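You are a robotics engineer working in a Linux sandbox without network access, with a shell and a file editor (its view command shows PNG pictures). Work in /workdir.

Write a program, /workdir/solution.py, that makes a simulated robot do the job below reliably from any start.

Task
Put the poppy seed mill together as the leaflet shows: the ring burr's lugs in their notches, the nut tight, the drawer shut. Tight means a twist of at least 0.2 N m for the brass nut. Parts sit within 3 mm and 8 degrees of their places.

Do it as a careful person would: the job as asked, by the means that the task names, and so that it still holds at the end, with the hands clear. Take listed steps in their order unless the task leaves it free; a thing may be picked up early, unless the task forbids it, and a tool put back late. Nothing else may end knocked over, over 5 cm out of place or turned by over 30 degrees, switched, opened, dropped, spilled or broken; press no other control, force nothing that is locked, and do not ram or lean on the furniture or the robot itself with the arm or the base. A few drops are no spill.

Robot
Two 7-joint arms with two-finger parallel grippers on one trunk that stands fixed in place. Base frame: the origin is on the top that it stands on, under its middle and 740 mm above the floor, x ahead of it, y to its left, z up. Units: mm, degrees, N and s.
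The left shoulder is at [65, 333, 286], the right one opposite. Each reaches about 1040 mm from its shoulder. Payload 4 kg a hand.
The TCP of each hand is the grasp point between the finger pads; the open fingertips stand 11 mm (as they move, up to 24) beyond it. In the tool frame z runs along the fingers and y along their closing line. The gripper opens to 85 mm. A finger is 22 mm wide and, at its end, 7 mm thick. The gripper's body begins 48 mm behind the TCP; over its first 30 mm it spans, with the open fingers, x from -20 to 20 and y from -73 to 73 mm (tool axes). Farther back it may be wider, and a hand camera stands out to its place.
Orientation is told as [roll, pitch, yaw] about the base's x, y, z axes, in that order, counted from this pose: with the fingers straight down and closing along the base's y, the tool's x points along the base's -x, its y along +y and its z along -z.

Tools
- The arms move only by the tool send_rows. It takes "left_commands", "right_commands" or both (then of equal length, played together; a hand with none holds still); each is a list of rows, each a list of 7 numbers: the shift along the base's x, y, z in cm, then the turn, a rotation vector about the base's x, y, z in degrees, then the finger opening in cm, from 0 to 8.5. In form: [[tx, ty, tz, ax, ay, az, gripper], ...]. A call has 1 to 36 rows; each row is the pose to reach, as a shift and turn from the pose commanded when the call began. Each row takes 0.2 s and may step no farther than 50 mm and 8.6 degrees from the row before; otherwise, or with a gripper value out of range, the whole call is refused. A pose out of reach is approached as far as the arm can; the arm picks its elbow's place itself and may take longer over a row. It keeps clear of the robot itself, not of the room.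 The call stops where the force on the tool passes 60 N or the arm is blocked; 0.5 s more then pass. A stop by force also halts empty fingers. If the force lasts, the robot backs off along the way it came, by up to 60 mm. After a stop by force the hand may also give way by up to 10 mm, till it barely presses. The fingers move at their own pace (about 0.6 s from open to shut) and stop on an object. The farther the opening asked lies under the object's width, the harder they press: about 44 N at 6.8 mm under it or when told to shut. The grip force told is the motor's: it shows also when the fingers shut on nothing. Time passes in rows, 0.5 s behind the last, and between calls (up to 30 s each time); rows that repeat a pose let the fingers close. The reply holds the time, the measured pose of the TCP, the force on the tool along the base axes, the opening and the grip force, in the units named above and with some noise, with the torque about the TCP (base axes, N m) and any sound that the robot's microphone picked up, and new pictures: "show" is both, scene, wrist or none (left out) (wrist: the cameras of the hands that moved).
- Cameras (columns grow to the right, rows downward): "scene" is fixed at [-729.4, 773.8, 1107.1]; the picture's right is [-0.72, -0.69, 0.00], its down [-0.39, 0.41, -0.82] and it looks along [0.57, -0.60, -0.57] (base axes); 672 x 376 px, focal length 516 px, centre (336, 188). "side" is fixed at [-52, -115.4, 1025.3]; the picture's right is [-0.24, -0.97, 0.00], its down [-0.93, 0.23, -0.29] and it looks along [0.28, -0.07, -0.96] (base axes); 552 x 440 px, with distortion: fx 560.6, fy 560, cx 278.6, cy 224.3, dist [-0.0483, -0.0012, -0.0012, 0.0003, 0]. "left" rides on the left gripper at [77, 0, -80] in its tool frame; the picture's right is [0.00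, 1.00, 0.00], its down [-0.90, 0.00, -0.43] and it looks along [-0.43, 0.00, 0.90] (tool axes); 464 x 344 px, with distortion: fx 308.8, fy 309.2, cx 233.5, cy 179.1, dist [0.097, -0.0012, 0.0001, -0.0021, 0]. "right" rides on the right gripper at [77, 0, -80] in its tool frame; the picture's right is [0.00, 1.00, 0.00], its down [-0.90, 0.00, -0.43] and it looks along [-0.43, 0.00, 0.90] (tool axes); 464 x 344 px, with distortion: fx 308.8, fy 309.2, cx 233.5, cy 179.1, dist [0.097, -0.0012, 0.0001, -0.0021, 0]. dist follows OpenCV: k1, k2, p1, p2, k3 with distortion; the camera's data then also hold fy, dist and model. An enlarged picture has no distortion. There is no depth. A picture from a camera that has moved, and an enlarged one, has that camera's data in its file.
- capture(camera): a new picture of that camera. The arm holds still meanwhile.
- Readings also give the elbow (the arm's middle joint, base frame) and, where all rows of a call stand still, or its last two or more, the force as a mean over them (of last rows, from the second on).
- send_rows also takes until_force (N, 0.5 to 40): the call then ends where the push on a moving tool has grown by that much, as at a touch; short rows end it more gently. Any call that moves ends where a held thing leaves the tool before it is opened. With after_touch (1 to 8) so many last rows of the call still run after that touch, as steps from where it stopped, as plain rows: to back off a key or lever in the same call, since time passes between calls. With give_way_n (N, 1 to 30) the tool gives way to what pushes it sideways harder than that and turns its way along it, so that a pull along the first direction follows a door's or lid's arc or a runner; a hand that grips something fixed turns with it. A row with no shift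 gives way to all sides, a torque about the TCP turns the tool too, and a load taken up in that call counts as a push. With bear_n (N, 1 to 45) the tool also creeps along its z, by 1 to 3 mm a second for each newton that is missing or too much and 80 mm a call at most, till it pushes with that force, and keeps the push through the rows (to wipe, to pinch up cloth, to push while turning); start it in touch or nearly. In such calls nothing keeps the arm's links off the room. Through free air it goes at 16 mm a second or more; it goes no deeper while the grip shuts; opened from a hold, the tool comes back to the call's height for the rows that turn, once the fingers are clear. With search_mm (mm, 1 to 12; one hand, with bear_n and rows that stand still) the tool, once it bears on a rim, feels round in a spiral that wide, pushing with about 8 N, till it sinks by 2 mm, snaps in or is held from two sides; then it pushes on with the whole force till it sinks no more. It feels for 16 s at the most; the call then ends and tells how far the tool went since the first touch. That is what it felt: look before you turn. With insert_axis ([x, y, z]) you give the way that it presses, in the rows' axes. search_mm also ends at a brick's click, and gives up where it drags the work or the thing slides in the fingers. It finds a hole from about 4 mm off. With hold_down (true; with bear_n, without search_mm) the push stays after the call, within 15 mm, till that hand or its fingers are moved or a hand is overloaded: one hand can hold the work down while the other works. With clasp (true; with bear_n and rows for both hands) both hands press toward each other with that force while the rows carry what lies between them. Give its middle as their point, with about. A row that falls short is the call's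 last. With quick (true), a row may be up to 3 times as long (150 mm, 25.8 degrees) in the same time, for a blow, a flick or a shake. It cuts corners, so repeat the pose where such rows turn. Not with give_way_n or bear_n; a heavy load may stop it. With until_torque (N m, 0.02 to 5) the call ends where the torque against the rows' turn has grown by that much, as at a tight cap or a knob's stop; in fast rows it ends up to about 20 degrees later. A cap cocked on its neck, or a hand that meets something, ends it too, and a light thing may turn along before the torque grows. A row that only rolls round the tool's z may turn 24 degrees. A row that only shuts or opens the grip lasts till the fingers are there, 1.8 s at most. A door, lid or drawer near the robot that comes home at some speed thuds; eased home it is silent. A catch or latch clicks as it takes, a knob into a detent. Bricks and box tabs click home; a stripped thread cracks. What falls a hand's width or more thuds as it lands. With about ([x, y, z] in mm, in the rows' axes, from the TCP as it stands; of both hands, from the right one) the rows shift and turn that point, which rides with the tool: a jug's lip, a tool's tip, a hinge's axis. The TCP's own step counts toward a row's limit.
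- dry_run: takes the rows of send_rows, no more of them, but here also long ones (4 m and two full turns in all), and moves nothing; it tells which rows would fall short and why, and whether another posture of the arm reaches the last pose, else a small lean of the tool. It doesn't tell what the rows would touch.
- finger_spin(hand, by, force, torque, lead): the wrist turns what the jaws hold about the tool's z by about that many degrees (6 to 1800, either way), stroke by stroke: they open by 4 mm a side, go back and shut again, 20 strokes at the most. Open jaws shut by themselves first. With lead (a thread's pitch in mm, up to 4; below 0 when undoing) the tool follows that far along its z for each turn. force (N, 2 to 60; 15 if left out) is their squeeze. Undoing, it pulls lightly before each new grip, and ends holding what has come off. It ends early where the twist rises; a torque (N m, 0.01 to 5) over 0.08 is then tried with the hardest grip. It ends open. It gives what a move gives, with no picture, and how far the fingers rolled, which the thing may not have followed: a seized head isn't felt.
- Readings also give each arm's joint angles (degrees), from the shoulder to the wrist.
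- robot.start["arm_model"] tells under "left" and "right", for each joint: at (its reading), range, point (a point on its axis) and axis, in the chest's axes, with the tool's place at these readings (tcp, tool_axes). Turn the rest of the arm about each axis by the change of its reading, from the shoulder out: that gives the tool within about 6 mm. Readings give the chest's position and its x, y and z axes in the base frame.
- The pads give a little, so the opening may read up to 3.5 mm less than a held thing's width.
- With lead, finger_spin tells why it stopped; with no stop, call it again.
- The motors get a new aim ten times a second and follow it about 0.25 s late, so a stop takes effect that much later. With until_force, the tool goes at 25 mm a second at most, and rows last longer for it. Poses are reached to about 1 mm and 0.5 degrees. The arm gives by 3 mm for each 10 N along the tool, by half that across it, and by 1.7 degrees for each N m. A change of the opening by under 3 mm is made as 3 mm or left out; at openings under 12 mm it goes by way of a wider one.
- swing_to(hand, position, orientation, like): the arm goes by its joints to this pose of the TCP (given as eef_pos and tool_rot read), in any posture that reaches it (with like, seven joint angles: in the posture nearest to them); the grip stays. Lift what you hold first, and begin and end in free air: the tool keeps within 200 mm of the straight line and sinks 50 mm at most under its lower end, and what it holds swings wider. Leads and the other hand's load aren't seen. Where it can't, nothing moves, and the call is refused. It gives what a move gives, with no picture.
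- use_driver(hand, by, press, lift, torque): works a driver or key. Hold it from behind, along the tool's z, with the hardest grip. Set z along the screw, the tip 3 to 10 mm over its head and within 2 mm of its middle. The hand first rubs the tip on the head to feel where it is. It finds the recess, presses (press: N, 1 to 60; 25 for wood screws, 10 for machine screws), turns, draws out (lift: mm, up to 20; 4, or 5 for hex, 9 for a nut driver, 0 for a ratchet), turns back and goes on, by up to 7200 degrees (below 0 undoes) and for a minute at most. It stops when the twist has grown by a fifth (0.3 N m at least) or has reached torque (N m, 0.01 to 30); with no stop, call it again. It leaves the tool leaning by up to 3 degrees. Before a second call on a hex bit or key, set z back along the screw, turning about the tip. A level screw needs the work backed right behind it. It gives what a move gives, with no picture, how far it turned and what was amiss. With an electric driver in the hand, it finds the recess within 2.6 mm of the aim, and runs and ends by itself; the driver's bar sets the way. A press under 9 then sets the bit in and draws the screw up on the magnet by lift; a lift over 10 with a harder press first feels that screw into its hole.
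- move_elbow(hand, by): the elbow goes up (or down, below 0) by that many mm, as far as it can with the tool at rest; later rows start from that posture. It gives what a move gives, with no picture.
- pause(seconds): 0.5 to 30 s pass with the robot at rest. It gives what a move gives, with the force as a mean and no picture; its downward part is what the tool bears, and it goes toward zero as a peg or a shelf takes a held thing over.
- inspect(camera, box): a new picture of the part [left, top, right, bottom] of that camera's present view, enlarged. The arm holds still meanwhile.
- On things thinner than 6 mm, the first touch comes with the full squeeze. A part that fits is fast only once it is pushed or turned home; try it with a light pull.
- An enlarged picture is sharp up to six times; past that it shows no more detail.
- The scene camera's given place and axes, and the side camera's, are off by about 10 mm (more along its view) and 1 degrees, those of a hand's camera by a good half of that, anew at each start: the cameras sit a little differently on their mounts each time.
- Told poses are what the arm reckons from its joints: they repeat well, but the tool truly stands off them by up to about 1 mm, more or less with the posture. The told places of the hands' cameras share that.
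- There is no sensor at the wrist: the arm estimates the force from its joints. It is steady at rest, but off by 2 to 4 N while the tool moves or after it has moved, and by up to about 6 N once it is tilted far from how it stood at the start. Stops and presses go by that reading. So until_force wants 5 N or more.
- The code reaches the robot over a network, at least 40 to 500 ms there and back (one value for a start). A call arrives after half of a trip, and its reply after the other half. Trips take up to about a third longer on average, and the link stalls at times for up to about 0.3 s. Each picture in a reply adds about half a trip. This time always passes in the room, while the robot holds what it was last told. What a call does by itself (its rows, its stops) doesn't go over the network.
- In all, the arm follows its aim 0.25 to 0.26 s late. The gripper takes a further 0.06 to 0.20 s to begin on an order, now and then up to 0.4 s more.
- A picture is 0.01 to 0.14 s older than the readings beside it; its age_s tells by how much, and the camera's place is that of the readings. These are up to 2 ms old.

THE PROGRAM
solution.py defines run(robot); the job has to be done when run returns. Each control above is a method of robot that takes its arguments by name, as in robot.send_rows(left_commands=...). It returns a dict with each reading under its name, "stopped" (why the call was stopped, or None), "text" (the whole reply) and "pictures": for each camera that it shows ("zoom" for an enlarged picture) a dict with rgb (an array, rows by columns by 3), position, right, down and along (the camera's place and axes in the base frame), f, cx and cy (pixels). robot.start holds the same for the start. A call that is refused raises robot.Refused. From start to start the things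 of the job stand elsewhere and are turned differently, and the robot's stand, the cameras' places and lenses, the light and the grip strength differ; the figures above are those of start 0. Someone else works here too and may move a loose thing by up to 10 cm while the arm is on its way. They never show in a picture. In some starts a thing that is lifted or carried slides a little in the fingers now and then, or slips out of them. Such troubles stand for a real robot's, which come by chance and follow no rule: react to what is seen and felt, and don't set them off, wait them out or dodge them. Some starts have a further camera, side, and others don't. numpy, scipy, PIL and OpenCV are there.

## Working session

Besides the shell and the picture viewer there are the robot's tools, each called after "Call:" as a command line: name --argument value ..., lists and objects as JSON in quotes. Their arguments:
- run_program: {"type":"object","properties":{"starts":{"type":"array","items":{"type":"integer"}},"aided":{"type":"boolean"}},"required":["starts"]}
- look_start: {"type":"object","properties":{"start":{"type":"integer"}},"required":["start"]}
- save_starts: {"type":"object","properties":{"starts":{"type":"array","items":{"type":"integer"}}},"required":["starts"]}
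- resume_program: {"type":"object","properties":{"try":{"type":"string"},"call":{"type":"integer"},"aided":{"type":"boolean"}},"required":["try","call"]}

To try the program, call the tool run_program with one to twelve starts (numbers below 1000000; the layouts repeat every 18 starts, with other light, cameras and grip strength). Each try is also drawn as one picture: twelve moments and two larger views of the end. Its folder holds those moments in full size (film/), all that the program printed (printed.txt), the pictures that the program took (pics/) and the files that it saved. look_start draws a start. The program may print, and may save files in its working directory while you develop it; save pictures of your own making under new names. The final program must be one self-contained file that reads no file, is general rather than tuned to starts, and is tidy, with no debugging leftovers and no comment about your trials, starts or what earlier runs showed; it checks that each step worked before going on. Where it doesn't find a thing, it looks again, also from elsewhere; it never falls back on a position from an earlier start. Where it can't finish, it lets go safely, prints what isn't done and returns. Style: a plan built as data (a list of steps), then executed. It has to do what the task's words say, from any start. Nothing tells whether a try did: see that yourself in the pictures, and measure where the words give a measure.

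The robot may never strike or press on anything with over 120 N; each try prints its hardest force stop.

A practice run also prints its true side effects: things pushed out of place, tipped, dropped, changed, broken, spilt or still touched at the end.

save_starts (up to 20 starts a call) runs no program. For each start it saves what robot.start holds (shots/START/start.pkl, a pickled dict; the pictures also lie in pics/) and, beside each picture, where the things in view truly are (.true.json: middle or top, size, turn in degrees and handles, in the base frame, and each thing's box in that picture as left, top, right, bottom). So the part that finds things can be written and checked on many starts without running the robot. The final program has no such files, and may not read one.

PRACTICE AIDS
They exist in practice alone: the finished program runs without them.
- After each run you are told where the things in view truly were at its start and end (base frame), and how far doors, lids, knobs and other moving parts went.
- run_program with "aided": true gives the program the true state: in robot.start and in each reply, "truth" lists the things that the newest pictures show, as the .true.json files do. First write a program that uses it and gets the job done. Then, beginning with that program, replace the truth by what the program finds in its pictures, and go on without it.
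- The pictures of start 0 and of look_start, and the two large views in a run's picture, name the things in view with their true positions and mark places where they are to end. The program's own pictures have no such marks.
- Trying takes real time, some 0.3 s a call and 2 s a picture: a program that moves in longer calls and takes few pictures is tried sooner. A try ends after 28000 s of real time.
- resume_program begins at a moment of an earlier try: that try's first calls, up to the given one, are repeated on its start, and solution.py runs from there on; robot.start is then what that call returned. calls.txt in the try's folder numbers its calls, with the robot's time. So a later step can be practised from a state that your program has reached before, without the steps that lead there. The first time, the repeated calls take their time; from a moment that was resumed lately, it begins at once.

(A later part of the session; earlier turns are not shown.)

View /workdir/v/side0.png

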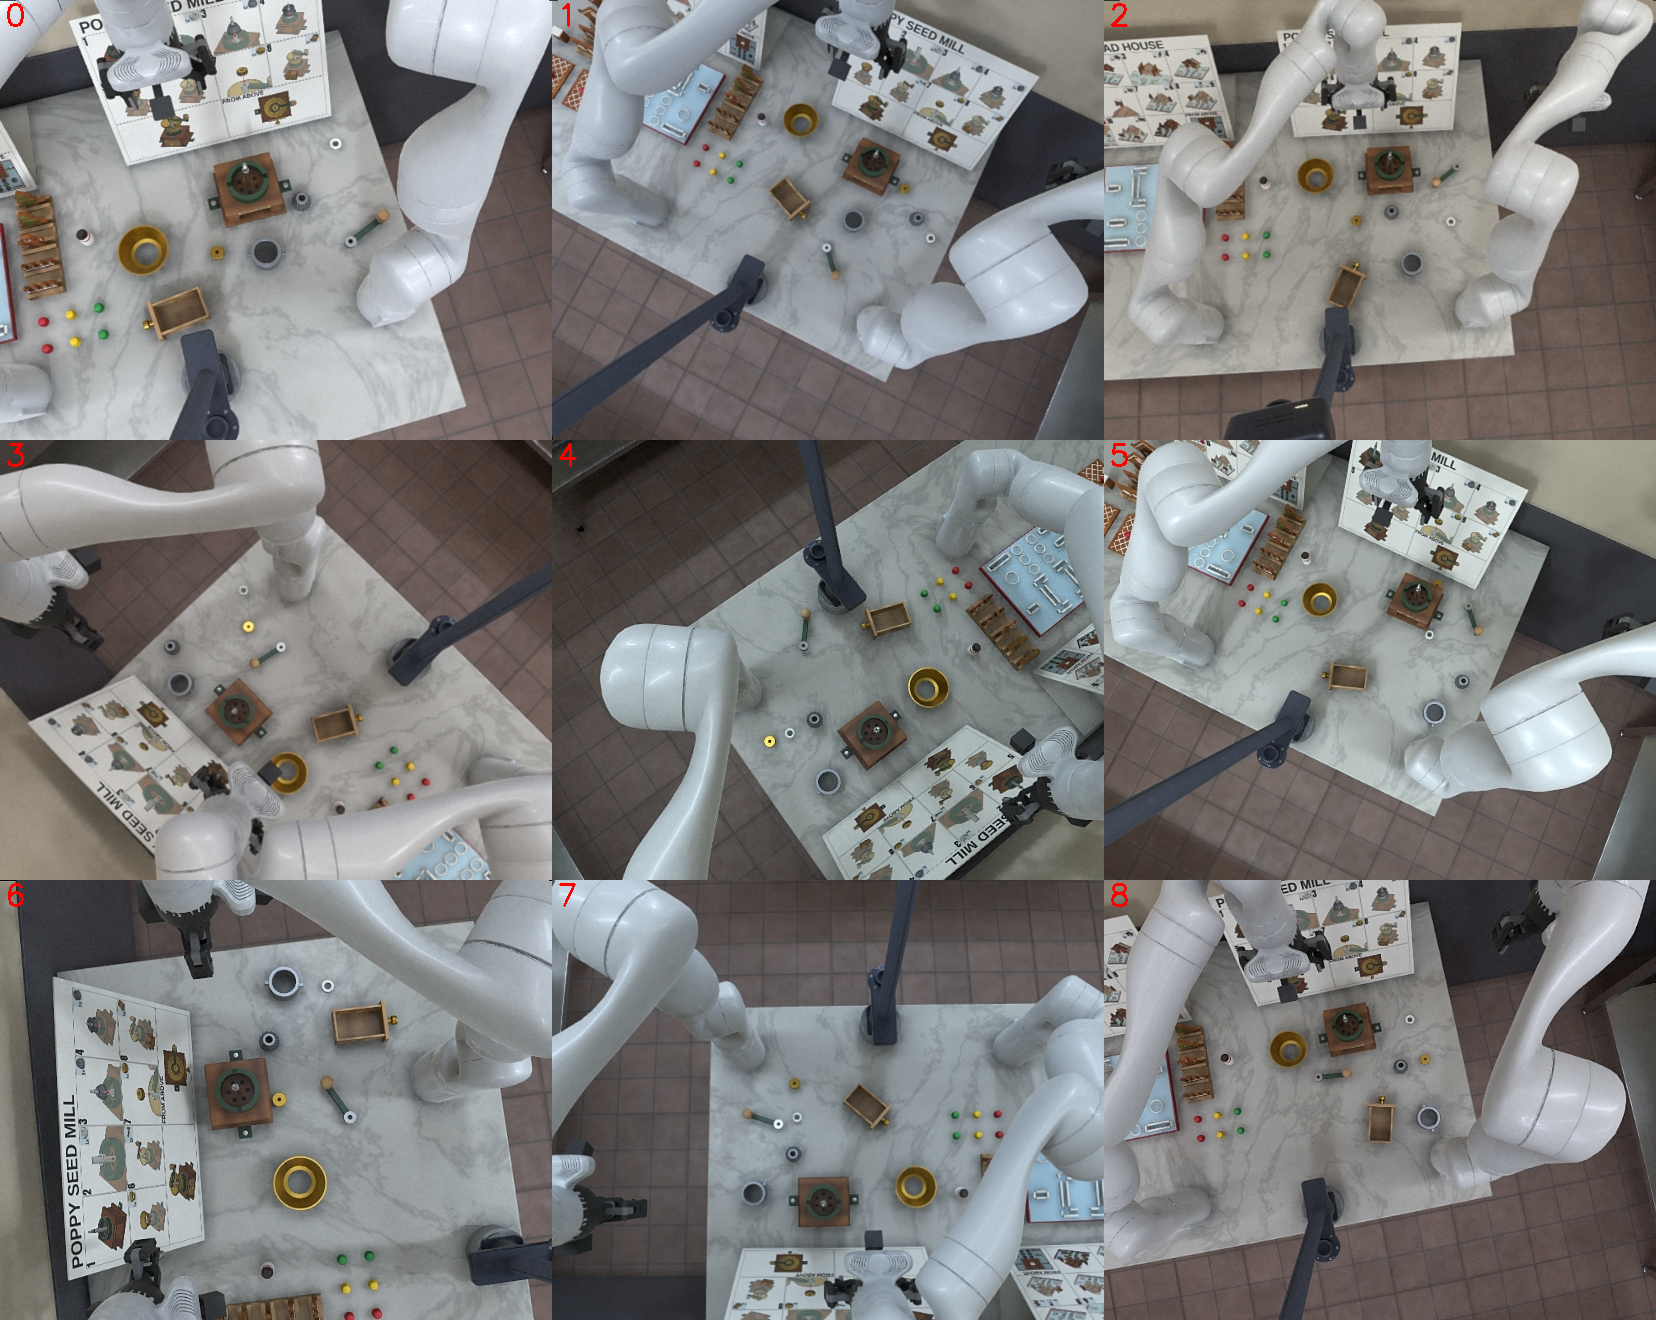

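View /workdir/v/side1.png

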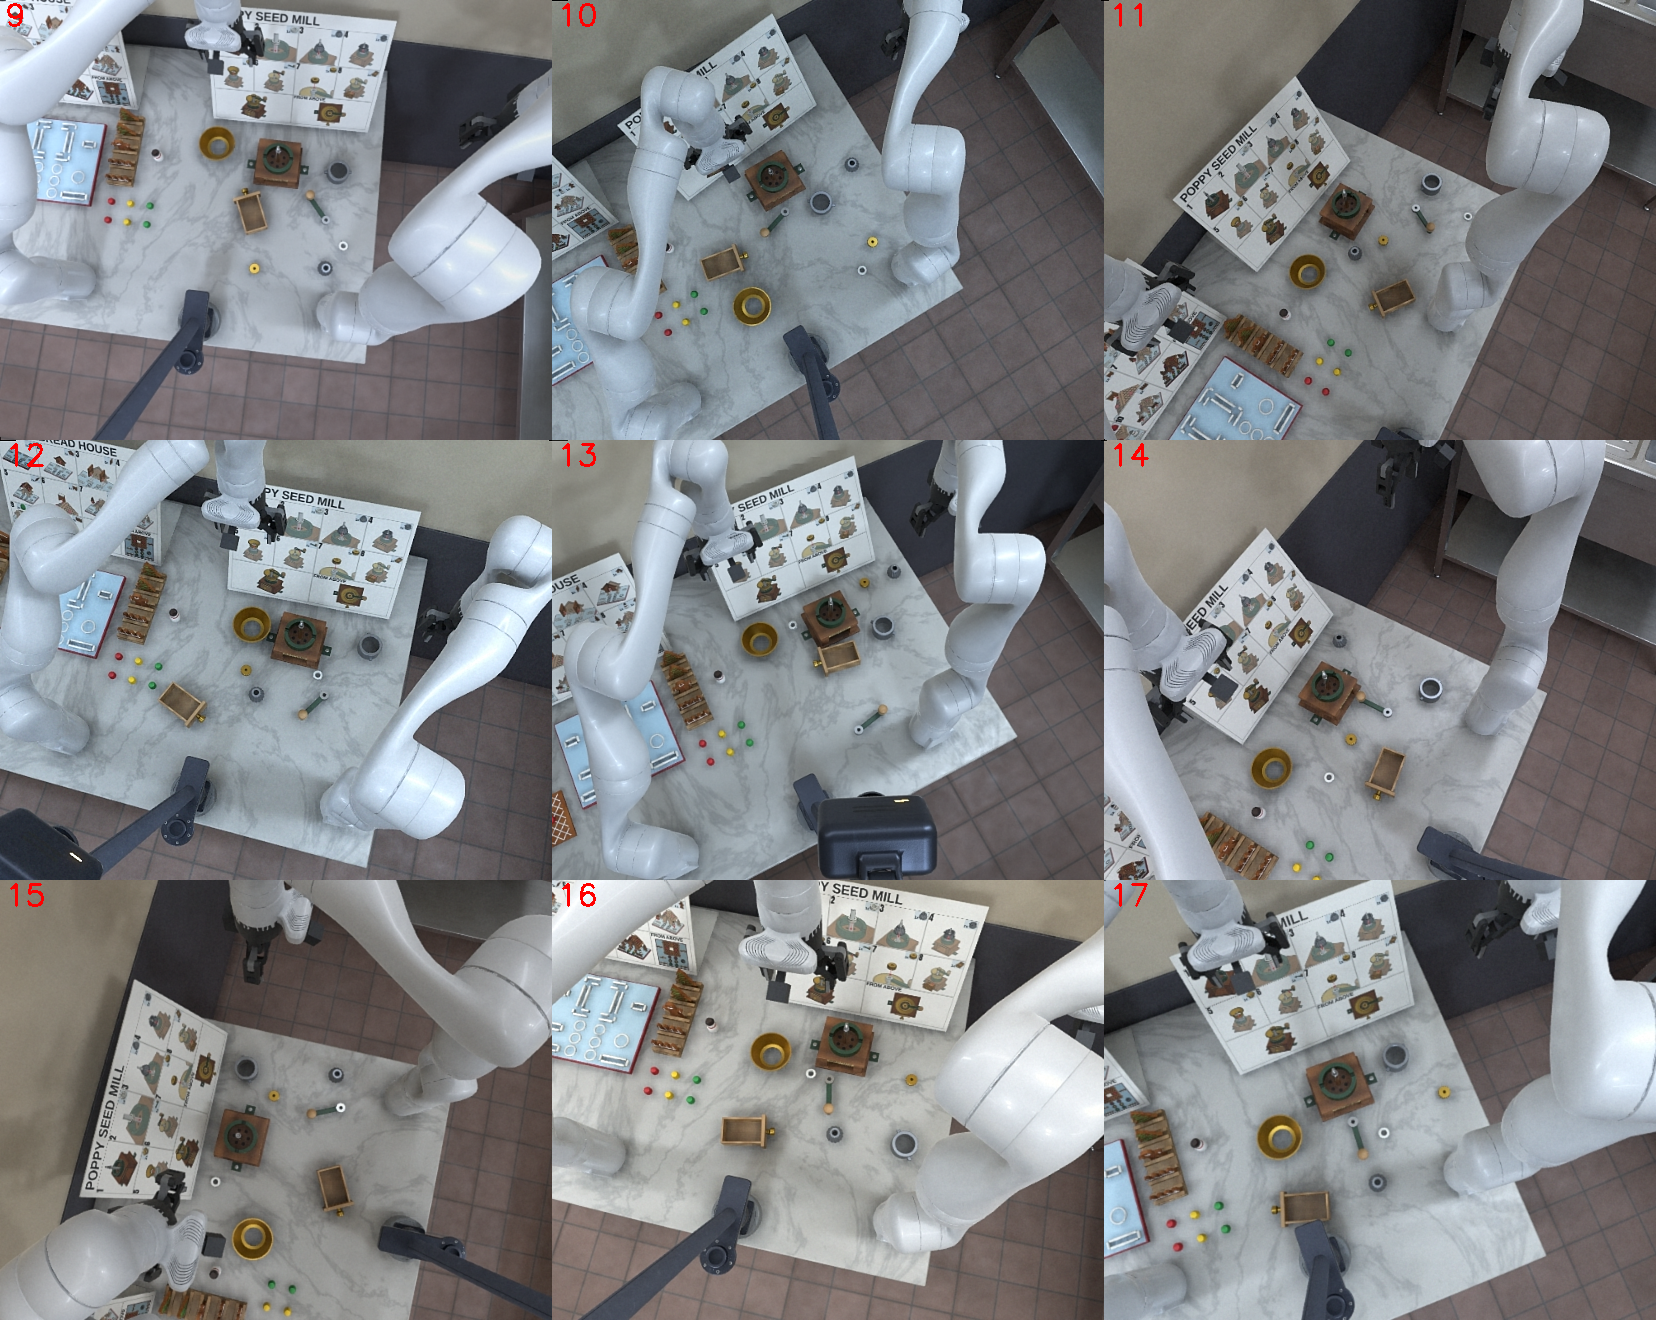

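View /workdir/v/scene0.png

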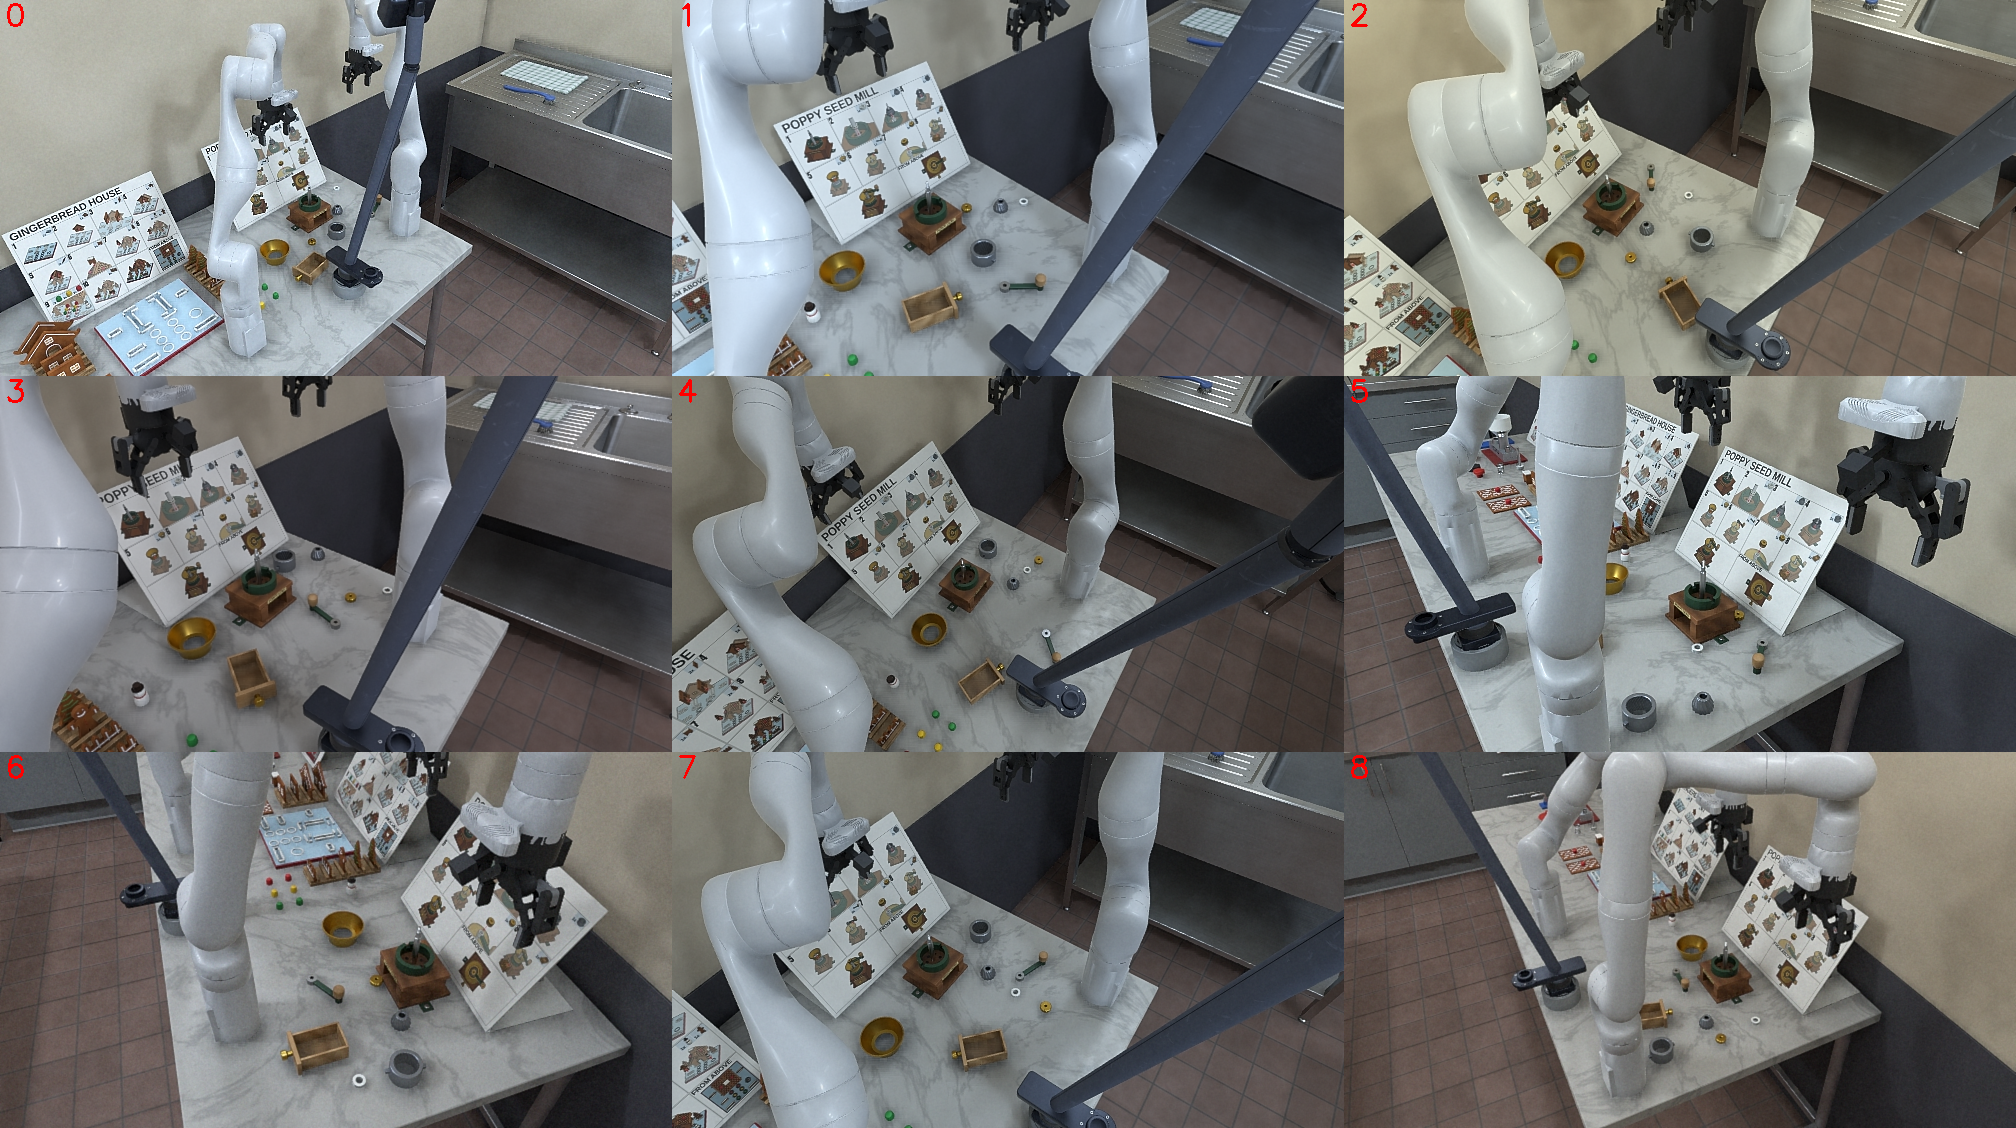

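Call:
look_start --start 6

```text
time_s: 0.0
left_eef_pos: [538.4, -76.2, 300.0]
left_tool_rot: [0.0, -0.1, 0.0]
left_contact_force: [0.0, 0.0, 0.0]
left_wrist_torque: [0.0, 0.0, 0.0]
left_grip_width: 85.2
left_finger_force: 0.1
left_joint angles: [37.4, 49.3, -10.7, 32.5, 8.2, 98.6, 136.8]
left_elbow: [316.0, 141.1, 561.0]
right_eef_pos: [427.9, -529.8, 323.1]
right_tool_rot: [0.0, 0.0, 0.1]
right_contact_force: [0.0, 0.0, 0.0]
right_wrist_torque: [0.0, 0.0, 0.0]
right_grip_width: 85.2
right_finger_force: 0.0
right_joint angles: [-1.2, 16.6, 37.5, 86.8, -10.2, 80.0, -140.7]
right_elbow: [184.2, -339.0, 687.9]
chest position: [0.0, -0.1, 285.9]
chest axes: [[1.0, 0.0004, 0.0], [-0.0004, 1.0, 0.0], [0.0, 0.0, 1.0]]
pictures: runs/002_start6/pics/000_scene.png, runs/002_start6/pics/000_right.png, runs/002_start6/pics/000_left.png, runs/002_start6/pics/000_side.png
```

```bash
cd /workdir; cat > base0.py <<'E'
import numpy as np, cv2, pickle, time
from scipy.spatial.transform import Rotation as Rot
R0=np.diag([-1.,1.,-1.])
def rpy2R(rpy): return Rot.from_euler('xyz',rpy,degrees=True).as_matrix()@R0
def R2rpy(R): return Rot.from_matrix(R@R0).as_euler('xyz',degrees=True)
class B:
    def __init__(s,robot):
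        s.r=robot; s.last=robot.start; s.n=0
        s.p={h:np.array(s.last[h+'_eef_pos']) for h in ('left','right')}
        s.R={h:rpy2R(s.last[h+'_tool_rot']) for h in ('left','right')}
        s.g={h:s.last[h+'_grip_width'] for h in ('left','right')}
    def upd(s,rep):
        s.last={**s.last,**rep}; return rep
    def move(s,h,p,R=None,g=None,step=40,ast=8,hold=0,**kw):
        p=np.array(p,float); R=s.R[h] if R is None else R; g=s.g[h] if g is None else g
        d=p-s.p[h]; rv=Rot.from_matrix(R@s.R[h].T).as_rotvec(degrees=True)
        n=max(1,int(np.ceil(max(np.linalg.norm(d)/step,np.linalg.norm(rv)/ast))))
        rows=[[*(d*k/n/10),*(rv*k/n),min(8.5,g/10)] for k in list(range(1,n+1))+[n]*hold]
        rows=[[float(x) for x in r] for r in rows]
        rep=s.upd(s.r.send_rows(**{h+'_commands':rows},**kw))
        s.p[h]=p; s.R[h]=R; s.g[h]=g
        if rep['stopped']:
            print('STOP',rep['stopped']); s.p[h]=np.array(rep[h+'_eef_pos']); s.R[h]=rpy2R(rep[h+'_tool_rot'])
        return rep
    def save(s,rep,name):
        pickle.dump(rep,open(name+'.pkl','wb'))
        for k,v in rep['pictures'].items(): cv2.imwrite(f'{name}_{k}.png',v['rgb'][:,:,::-1])
E
cat base0.py > solution.py; cat >> solution.py <<'E'
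def run(robot):
    b=B(robot)
    rep=b.move('left',[400,150,350]); print(rep['text'])
    R=rpy2R([0,-30,0])
    cam=np.array([602,-304,133])+330*np.array([-.82,0,.57])
    p=cam-R@np.array([77,0,-80])
    rep=b.move('right',p,R); print(rep['text']); print(rep.keys())
    rep=robot.capture(camera='right'); b.save(rep,'leaf'); print(rep['text']); print(rep.keys())
    k=0
    for r in range(2):
        for c in range(3):
            rep=robot.inspect(camera='right',box=[30+c*130,20+r*130,30+c*130+160,20+r*130+150]); b.save(rep,f'leaf{k}'); k+=1
    print(rep['text']); print({k:v if k!='rgb' else v.shape for k,v in rep['pictures']['zoom'].items()})
    print(rep.get('truth'))
E
```

```text
(no output)
```

Call:
run_program --starts '[6]' --aided true

```text
start 6: the program ran to its end; ended at 10 s after 9 calls; force stops 0; side effects: none; picture: runs/003_start6/film.png
truly, at the start (base frame, mm): thrust washer middle [235.0, -524.0, 4.0], turned 7.0 degrees; cone burr middle [356.0, -434.0, 13.0], turned 16.0 degrees; ring burr middle [316.0, -535.0, 17.0], turned -11.0 degrees; brass funnel middle [333.0, -172.0, 20.0], turned 63.0 degrees; crank middle [245.0, -311.0, 21.0], turned -62.0 degrees; seed drawer middle [178.0, -443.0, 19.0], turned -90.0 degrees; brass nut middle [351.0, -325.0, 7.0], turned -136.0 degrees; gingerbread tree middle [502.0, 65.0, 50.0], turned -90.0 degrees; gingerbread tree middle [460.0, 65.0, 50.0], turned -90.0 degrees; sugar snowman middle [410.0, -25.0, 24.0], turned -90.0 degrees; gingerbread man middle [418.0, 65.0, 44.0], turned -90.0 degrees; leaflet middle [602.0, -304.0, 133.0], turned -93.0 degrees; biscuit rack middle [418.0, 65.0, 10.0], turned -90.0 degrees; gingerbread fence middle [376.0,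 65.0, 29.0], turned -90.0 degrees; gingerbread fence middle [334.0, 65.0, 29.0], turned -90.0 degrees; green gumdrop middle [275.0, -24.0, 9.0], turned -90.0 degrees
truly, at the end (base frame, mm): thrust washer middle [235.0, -524.0, 4.0], turned 7.0 degrees; cone burr middle [356.0, -434.0, 13.0], turned 16.0 degrees; ring burr middle [316.0, -535.0, 17.0], turned -11.0 degrees; brass funnel middle [333.0, -172.0, 20.0], turned 63.0 degrees; crank middle [245.0, -311.0, 21.0], turned -62.0 degrees; seed drawer middle [178.0, -443.0, 19.0], turned -90.0 degrees; brass nut middle [351.0, -325.0, 7.0], turned -136.0 degrees; leaflet middle [602.0, -304.0, 133.0], turned -93.0 degrees; gingerbread man middle [418.0, 65.0, 44.0], turned -90.0 degrees; gingerbread tree middle [460.0, 65.0, 50.0], turned -90.0 degrees; gingerbread tree middle [502.0, 65.0, 50.0], turned -90.0 degrees; gingerbread fence middle [376.0, 65.0, 29.0], turned -90.0 degrees; gingerbread fence middle [334.0, 65.0, 29.0], turned -90.0 degrees; biscuit rack middle [418.0, 65.0, 10.0], turned -90.0 degrees; iced cake board middle [370.0, 265.0, 11.0], turned -90.0 degrees; leaflet middle [634.0, 265.0, 133.0], turned -90.0 degrees
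x and cy of its own
{'position': array([ 331.2, -304.1,  320.3]), 'right': array([ 0.0036,  1.    , -0.0015]), 'down': array([ 5.661e-01, -8.000e-04,  8.243e-01]), 'along': array([ 0.8243, -0.0038, -0.5661]), 'f': 727.4, 'cx': -78.7, 'cy': 68.1, 'age_s': 0.021, 'rgb': (348, 464, 3)}
[{'name': 'thrust washer', 'centre': [235.0, -524.0, 4.0], 'size': [23.0, 23.0, 8.0], 'yaw': 7.0, 'tilt': 0, 'foot_top_z': [0.0, 8.0]}, {'name': 'cone burr', 'centre': [356.0, -434.0, 13.0], 'size': [39.0, 39.0, 26.0], 'yaw': 16.0, 'tilt': 0, 'foot_top_z': [0.0, 26.0]}, {'name': 'ring burr', 'centre': [316.0, -535.0, 17.0], 'size': [72.0, 58.0, 34.0], 'yaw': -11.0, 'tilt': 0, 'foot_top_z': [0.0, 34.0]}, {'name': 'brass funnel', 'centre': [333.0, -172.0, 20.0], 'size': [96.0, 96.0, 40.0], 'yaw': 63.0, 'tilt': 0, 'foot_top_z': [0.0, 40.0]}, {'name': 'crank', 'centre': [245.0, -311.0, 21.0], 'size': [96.0, 23.0, 41.0], 'yaw': -62.0, 'tilt': 0, 'foot_top_z': [0.0, 41.0]}, {'name': 'seed drawer', 'centre': [178.0, -443.0, 19.0], 'size': [72.0, 116.0, 37.0], 'yaw': -90.0, 'tilt': 0, 'foot_top_z': [0.0, 37.0]}, {'name': 'brass nut', 'centre': [351.0, -325.0, 7.0], 'size': [27.0, 27.0, 14.0], 'yaw': -136.0, 'tilt': 0, 'foot_top_z': [0.0, 14.0]}, {'name': 'leaflet', 'centre': [602.0, -304.0, 133.0], 'size': [420.0, 193.0, 265.0], 'yaw': -93.0, 'tilt': 0, 'foot_top_z': [0.0, 265.0]}, {'name': 'gingerbread man', 'centre': [418.0, 65.0, 44.0], 'size': [49.0, 7.0, 68.0], 'yaw': -90.0, 'tilt': 0, 'foot_top_z': [10.0, 79.0]}, {'name': 'gingerbread tree', 'centre': [460.0, 65.0, 50.0], 'size': [50.0, 7.0, 80.0], 'yaw': -90.0, 'tilt': 0, 'foot_top_z': [10.0, 90.0]}, {'name': 'gingerbread tree', 'centre': [502.0, 65.0, 50.0], 'size': [50.0, 7.0, 80.0], 'yaw': -90.0, 'tilt': 0, 'foot_top_z': [10.0, 90.0]}, {'name':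 'gingerbread fence', 'centre': [376.0, 65.0, 29.0], 'size': [58.0, 7.0, 38.0], 'yaw': -90.0, 'tilt': 0, 'foot_top_z': [10.0, 48.0]}, {'name': 'gingerbread fence', 'centre': [334.0, 65.0, 29.0], 'size': [58.0, 7.0, 38.0], 'yaw': -90.0, 'tilt': 0, 'foot_top_z': [10.0, 48.0]}, {'name': 'biscuit rack', 'centre': [418.0, 65.0, 10.0], 'size': [68.0, 196.0, 20.0], 'yaw': -90.0, 'tilt': 0, 'foot_top_z': [0.0, 20.0]}, {'name': 'iced cake board', 'centre': [370.0, 265.0, 11.0], 'size': [264.0, 230.0, 22.0], 'yaw': -90.0, 'tilt': 0, 'foot_top_z': [0.0, 22.0]}, {'name': 'leaflet', 'centre': [634.0, 265.0, 133.0], 'size': [420.0, 193.0, 265.0], 'yaw': -90.0, 'tilt': 0, 'foot_top_z': [0.0, 265.0]}]
```

```bash
cd /workdir; ls -R runs/003_start6; cat runs/003_start6/printed.txt | cut -c1-400| head -70; cat runs/003_start6/calls.txt
```

```text
runs/003_start6:
calls.txt
film
film.png
leaf.pkl
leaf0.pkl
leaf0_zoom.png
leaf1.pkl
leaf1_zoom.png
leaf2.pkl
leaf2_zoom.png
leaf3.pkl
leaf3_zoom.png
leaf4.pkl
leaf4_zoom.png
leaf5.pkl
leaf5_zoom.png
leaf_right.png
pics
printed.txt
solution.py

runs/003_start6/film:
00_0s.png
01_0s.png
02_0s.png
03_6s.png
04_6s.png
05_6s.png
06_6s.png
07_6s.png
08_6s.png
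09_10s.png
10_10s.png
11_10s.png

runs/003_start6/pics:
000_left.json
000_left.png
000_right.json
000_right.png
000_scene.json
000_scene.png
000_side.json
000_side.png
004_right.json
004_right.png
005_zoom.json
005_zoom.png
006_zoom.json
006_zoom.png
007_zoom.json
007_zoom.png
008_zoom.json
008_zoom.png
009_zoom.json
009_zoom.png
010_zoom.json
010_zoom.png
time_s: 2.4
left_eef_pos: [400.1, 149.4, 349.8]
left_tool_rot: [-0.1, -0.2, 0.0]
left_contact_force: [0.0, 2.1, 0.6]
left_wrist_torque: [-0.08, 0.02, -0.13]
left_grip_width: 85.2
left_finger_force: 0.0
left_joint angles: [16.5, 10.5, -13.9, 87.2, 2.5, 82.4, 149.5]
left_elbow: [134.0, 314.0, 700.1]
right_eef_pos: [427.6, -530.0, 323.0]
right_tool_rot: [0.0, 0.0, 0.1]
right_contact_force: [-0.1, 0.0, 0.3]
right_wrist_torque: [0.0, -0.01, -0.02]
right_grip_width: 85.2
right_finger_force: 0.0
right_joint angles: [-1.2, 16.6, 37.5, 86.8, -10.2, 80.1, -140.6]
right_elbow: [184.2, -339.0, 687.9]
left joints allow a turn about the tool's z of: [30.0, -330.0]
chest position: [0.0, -0.1, 285.9]
chest axes: [[1.0, 0.0001, 0.0], [-0.0001, 1.0, 0.0], [0.0, 0.0, 1.0]]
time_s: 5.7
left_eef_pos: [400.0, 149.5, 349.9]
left_tool_rot: [0.0, -0.1, 0.0]
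left_contact_force: [0.1, 2.0, 0.3]
left_wrist_torque: [-0.09, 0.05, -0.11]
left_grip_width: 85.2
left_finger_force: 0.1
left_joint angles: [16.5, 10.6, -13.9, 87.1, 2.6, 82.5, 149.5]
left_elbow: [134.0, 314.0, 700.1]
right_eef_pos: [438.1, -304.8, 289.9]
right_tool_rot: [-0.1, -30.0, -0.2]
right_contact_force: [1.3, -1.3, -0.2]
right_wrist_torque: [0.09, 0.08, 0.18]
right_grip_width: 85.2
right_finger_force: 0.2
right_joint angles: [-36.9, -8.5, -36.9, 124.0, -8.0, 32.9, -175.7]
right_elbow: [3.0, -295.9, 701.0]
right joints allow a turn about the tool's z of: [60.0, -360.0]
chest position: [0.0, -0.1, 285.9]
chest axes: [[1.0, 0.0, 0.0], [0.0, 1.0, 0.0], [0.0, 0.0, 1.0]]
dict_keys(['stopped', 'text', 'time_s', 'left_eef_pos', 'left_tool_rot', 'left_contact_force', 'left_wrist_torque', 'left_grip_width', 'left_finger_force', 'left_joint angles', 'left_elbow', 'right_eef_pos', 'right_tool_rot', 'right_contact_force', 'right_wrist_torque', 'right_grip_width', 'right_finger_force', 'right_joint angles', 'right_elbow', "right joints allow a turn about the tool's z of",
taken
dict_keys(['stopped', 'text', 'taken', 'truth', 'pictures'])
2.36 times; it has an f, cx and cy of its own
{'position': array([ 331.2, -304.1,  320.3]), 'right': array([ 0.0036,  1.    , -0.0015]), 'down': array([ 5.661e-01, -8.000e-04,  8.243e-01]), 'along': array([ 0.8243, -0.0038, -0.5661]), 'f': 727.4, 'cx': -78.7, 'cy': 68.1, 'age_s': 0.021, 'rgb': (348, 464, 3)}
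[{'name': 'thrust washer', 'centre': [235.0, -524.0, 4.0], 'size': [23.0, 23.0, 8.0], 'yaw': 7.0, 'tilt': 0, 'foot_top_z': [0.0, 8.0]}, {'name': 'cone burr', 'centre': [356.0, -434.0, 13.0], 'size': [39.0, 39.0, 26.0], 'yaw': 16.0, 'tilt': 0, 'foot_top_z': [0.0, 26.0]}, {'name': 'ring burr', 'centre': [316.0, -535.0, 17.0], 'size': [72.0, 58.0, 34.0], 'yaw': -11.0, 'tilt': 0, 'foot_top_z': [0.0, 3
1 2.4 s send_rows
2 5.7 s send_rows
3 6.1 s capture
4 6.7 s inspect
5 7.4 s inspect
6 8.0 s inspect
7 8.7 s inspect
8 9.3 s inspect
9 9.9 s inspect
```

```bash
cd /workdir; python3 -c "
import cv2,numpy as np
d='runs/003_start6/'
ims=[cv2.imread(d+f'leaf{k}_zoom.png') for k in range(6)]
im=np.vstack([np.hstack(ims[:3]),np.hstack(ims[3:])])
cv2.imwrite('v/a.png',cv2.resize(cv2.rotate(im,cv2.ROTATE_180),None,fx=1.3,fy=1.3,interpolation=cv2.INTER_CUBIC))
"
```

```text
(no output)
```

View /workdir/v/a.png

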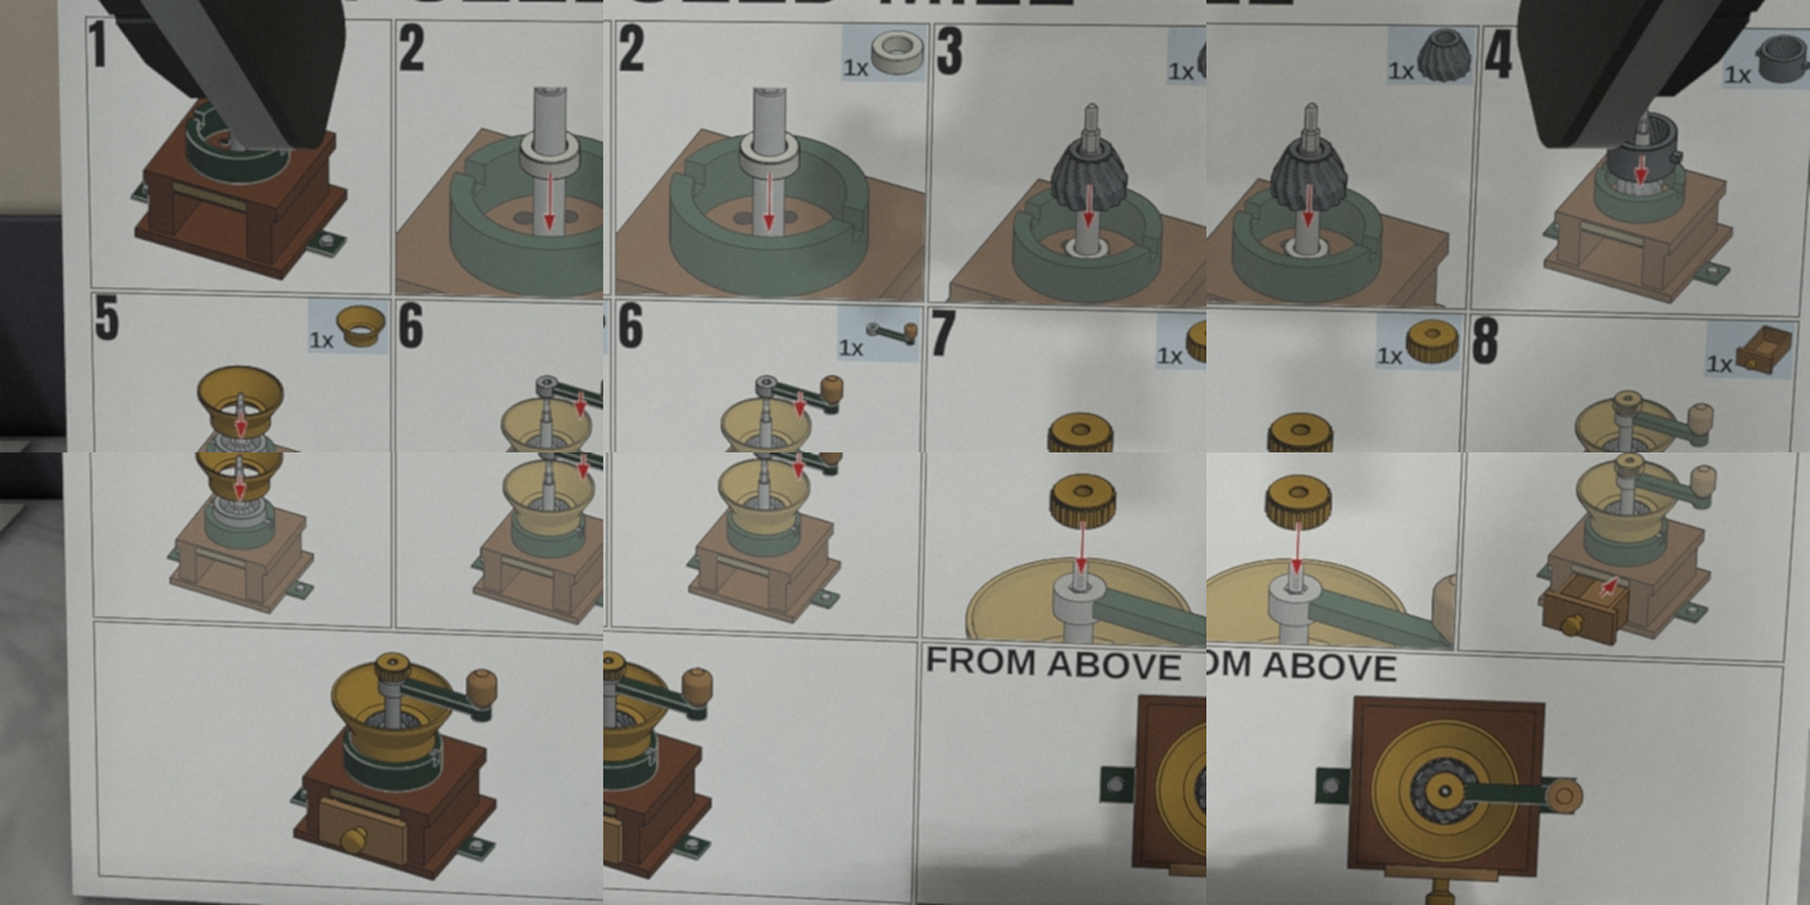

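```bash
cd /workdir; cat base0.py > solution.py; cat >> solution.py <<'E'
def proj(pic,P):
    d=np.array(P,float)-pic['position']; x,y,z=d@pic['right'],d@pic['down'],d@pic['along']
    return pic['cx']+pic['f']*x/z, pic['cy']+pic['f']*y/z, z
def run(robot):
    b=B(robot)
    rep=b.move('left',[400,150,350])
    def view(name,T,rpy,dist,size,up=0):
        R=rpy2R(rpy)
        al=R@np.array([-.43,0,.903]); dn=R@np.array([-.903,0,-.43])
        cam=np.array(T)-dist*al+up*dn
        p=cam-R@np.array([77,0,-80])
        print(name,p)
        rep=b.move('right',p,R,hold=1,show='wrist'); b.save(rep,name)
        u,v,z=proj(rep['pictures']['right'],T); w=size*309/z/2
        rep=robot.inspect(camera='right',box=[max(0,u-w*4/3),max(0,v-w),min(464,u+w*4/3),min(344,v+w)]); b.save(rep,name+'z')
    M=[415,-325,60]
    view('m0',M,[0,0,0],260,170)
    view('m1',M,[0,25,0],260,130)
    view('m2',M,[0,-25,0],260,170)
    view('m2b',[415,-325,135],[0,-25,0],200,60)
    view('m3',M,[0,-25,60],260,170)
    view('m3b',[415,-325,135],[0,-25,60],200,60)
    view('m1b',[415,-325,135],[0,25,0],200,50)
    b.move('right',[400,-400,250],rpy2R([0,0,0]))
    for n,T,s in [('cone',[356,-434,13],55),('ring',[316,-535,17],85),('nut',[351,-325,7],45),('crank',[245,-311,21],110),('funnel',[333,-172,20],120)]:
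        view(n+'0',T,[0,25,0],260 if n in('nut','funnel') else 200,s)
        if n in ('cone','ring','funnel','nut'): view(n+'1',T,[0,-20,0],260 if n in('nut','funnel') else 200,s)
    b.move('right',[300,-300,250],rpy2R([0,0,0]))
    view('crank1',[245,-311,21],[0,-20,-90],200,110)
    view('washer',[235,-524,4],[0,0,-90],200,45)
    view('drawer0',[178,-443,19],[0,25,-90],220,130)
    view('drawer1',[178,-443,19],[0,-20,-90],220,130)
    view('drawer2',[178,-443,19],[0,-20,-150],220,130)
E
```

```text
(no output)
```

Call:
run_program --starts '[6]'

```text
start 6: the program ran to its end; ended at 72 s after 45 calls; force stops 0; side effects: none; picture: runs/004_start6/film.png
truly, at the start (base frame, mm): thrust washer middle [235.0, -524.0, 4.0], turned 7.0 degrees; cone burr middle [356.0, -434.0, 13.0], turned 16.0 degrees; ring burr middle [316.0, -535.0, 17.0], turned -11.0 degrees; brass funnel middle [333.0, -172.0, 20.0], turned 63.0 degrees; crank middle [245.0, -311.0, 21.0], turned -62.0 degrees; seed drawer middle [178.0, -443.0, 19.0], turned -90.0 degrees; brass nut middle [351.0, -325.0, 7.0], turned -136.0 degrees; gingerbread tree middle [502.0, 65.0, 50.0], turned -90.0 degrees; gingerbread tree middle [460.0, 65.0, 50.0], turned -90.0 degrees; sugar snowman middle [410.0, -25.0, 24.0], turned -90.0 degrees; gingerbread man middle [418.0, 65.0, 44.0], turned -90.0 degrees; leaflet middle [602.0, -304.0, 133.0], turned -93.0 degrees; biscuit rack middle [418.0, 65.0, 10.0], turned -90.0 degrees; gingerbread fence middle [376.0, 65.0, 29.0], turned -90.0 degrees; gingerbread fence middle [334.0, 65.0, 29.0], turned -90.0 degrees; green gumdrop middle [275.0, -24.0, 9.0], turned -90.0 degrees
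truly, at the end (base frame, mm): thrust washer middle [235.0, -524.0, 4.0], turned 7.0 degrees; cone burr middle [356.0, -434.0, 13.0], turned 16.0 degrees; ring burr middle [316.0, -535.0, 17.0], turned -11.0 degrees; brass funnel middle [333.0, -172.0, 20.0], turned 63.0 degrees; crank middle [245.0, -311.0, 21.0], turned -62.0 degrees; seed drawer middle [178.0, -443.0, 19.0], turned -90.0 degrees; brass nut middle [351.0, -325.0, 7.0], turned -136.0 degrees; gingerbread man middle [418.0, 65.0, 44.0], turned -90.0 degrees; gingerbread tree middle [460.0, 65.0, 50.0], turned -90.0 degrees; gingerbread tree middle [502.0, 65.0, 50.0], turned -90.0 degrees; gingerbread fence middle [376.0, 65.0, 29.0], turned -90.0 degrees; gingerbread fence middle [334.0, 65.0, 29.0], turned -90.0 degrees; biscuit rack middle [418.0, 65.0, 10.0], turned -90.0 degrees; iced cake board middle [370.0, 265.0, 11.0], turned -90.0 degrees; leaflet middle [634.0, 265.0, 133.0], turned -90.0 degrees; red gumdrop middle [275.0, 80.0, 9.0], turned -90.0 degrees
m0 [ 380.2  -325.    214.78]
m1 [ 448.87334356 -325.          214.98543479]
m2 [ 318.04763446 -325.          185.57120377]
m2b [ 364.32783279 -325.          222.37099902]
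m3 [ 366.52381723 -408.96321152  185.57120377]
m3b [ 389.66391639 -368.88338407  222.37099902]
m1b [ 449.35862705 -325.          229.97812773]
cone0 [ 390.35862705 -434.          107.97812773]
cone1 [ 313.13553999 -434.          104.45489636]
ring0 [ 350.35862705 -535.          111.97812773]
ring1 [ 273.13553999 -535.          108.45489636]
nut0 [ 384.87334356 -325.          161.98543479]
nut1 [ 265.36081901 -325.          140.54332286]
crank0 [ 279.35862705 -311.          115.97812773]
funnel0 [ 366.87334356 -172.          174.98543479]
funnel1 [ 247.36081901 -172.          153.54332286]
crank1 [ 245.         -268.13553999  112.45489636]
washer [ 235.  -515.   104.6]
drawer0 [ 178.         -477.19686589  133.98056342]
drawer1 [ 178.         -385.87729967  124.48437186]
drawer2 [ 227.46970962 -414.43864983  124.48437186]
```

```bash
cd /workdir; cat > mont.py <<'E'
import cv2,numpy as np,sys,os
def mont(files,out,cols=3,scale=1.0,rot=False):
    ims=[]
    for f in files:
        im=cv2.imread(f) if isinstance(f,str) else f.copy()
        if rot: im=cv2.rotate(im,cv2.ROTATE_180)
        im=cv2.resize(im,None,fx=scale,fy=scale,interpolation=cv2.INTER_CUBIC if scale>1 else cv2.INTER_AREA)
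        if isinstance(f,str): cv2.putText(im,os.path.basename(f)[:-4],(4,16),0,.5,(0,0,255),1)
        ims.append(im)
    H=max(i.shape[0] for i in ims);W=max(i.shape[1] for i in ims)
    ims=[cv2.copyMakeBorder(i,0,H-i.shape[0],0,W-i.shape[1],0) for i in ims]
    while len(ims)%cols: ims.append(np.zeros_like(ims[0]))
    cv2.imwrite(out,np.vstack([np.hstack(ims[r:r+cols]) for r in range(0,len(ims),cols)]))
if __name__=='__main__':
    a=sys.argv
    mont(a[5:],a[1],int(a[2]),float(a[3]),bool(int(a[4])))
E
d=runs/004_start6; python3 mont.py v/a.png 4 1.05 1 $d/m0z_zoom.png $d/m1z_zoom.png $d/m2z_zoom.png $d/m3z_zoom.png $d/m2bz_zoom.png $d/m3bz_zoom.png $d/m1bz_zoom.png $d/m0_right.png
python3 mont.py v/b.png 4 1.05 1 $d/{cone0,cone1,ring0,ring1,nut0,nut1,crank0,crank1,funnel0,funnel1,washer,drawer0,drawer1,drawer2}z_zoom.png
```

```text
(no output)
```

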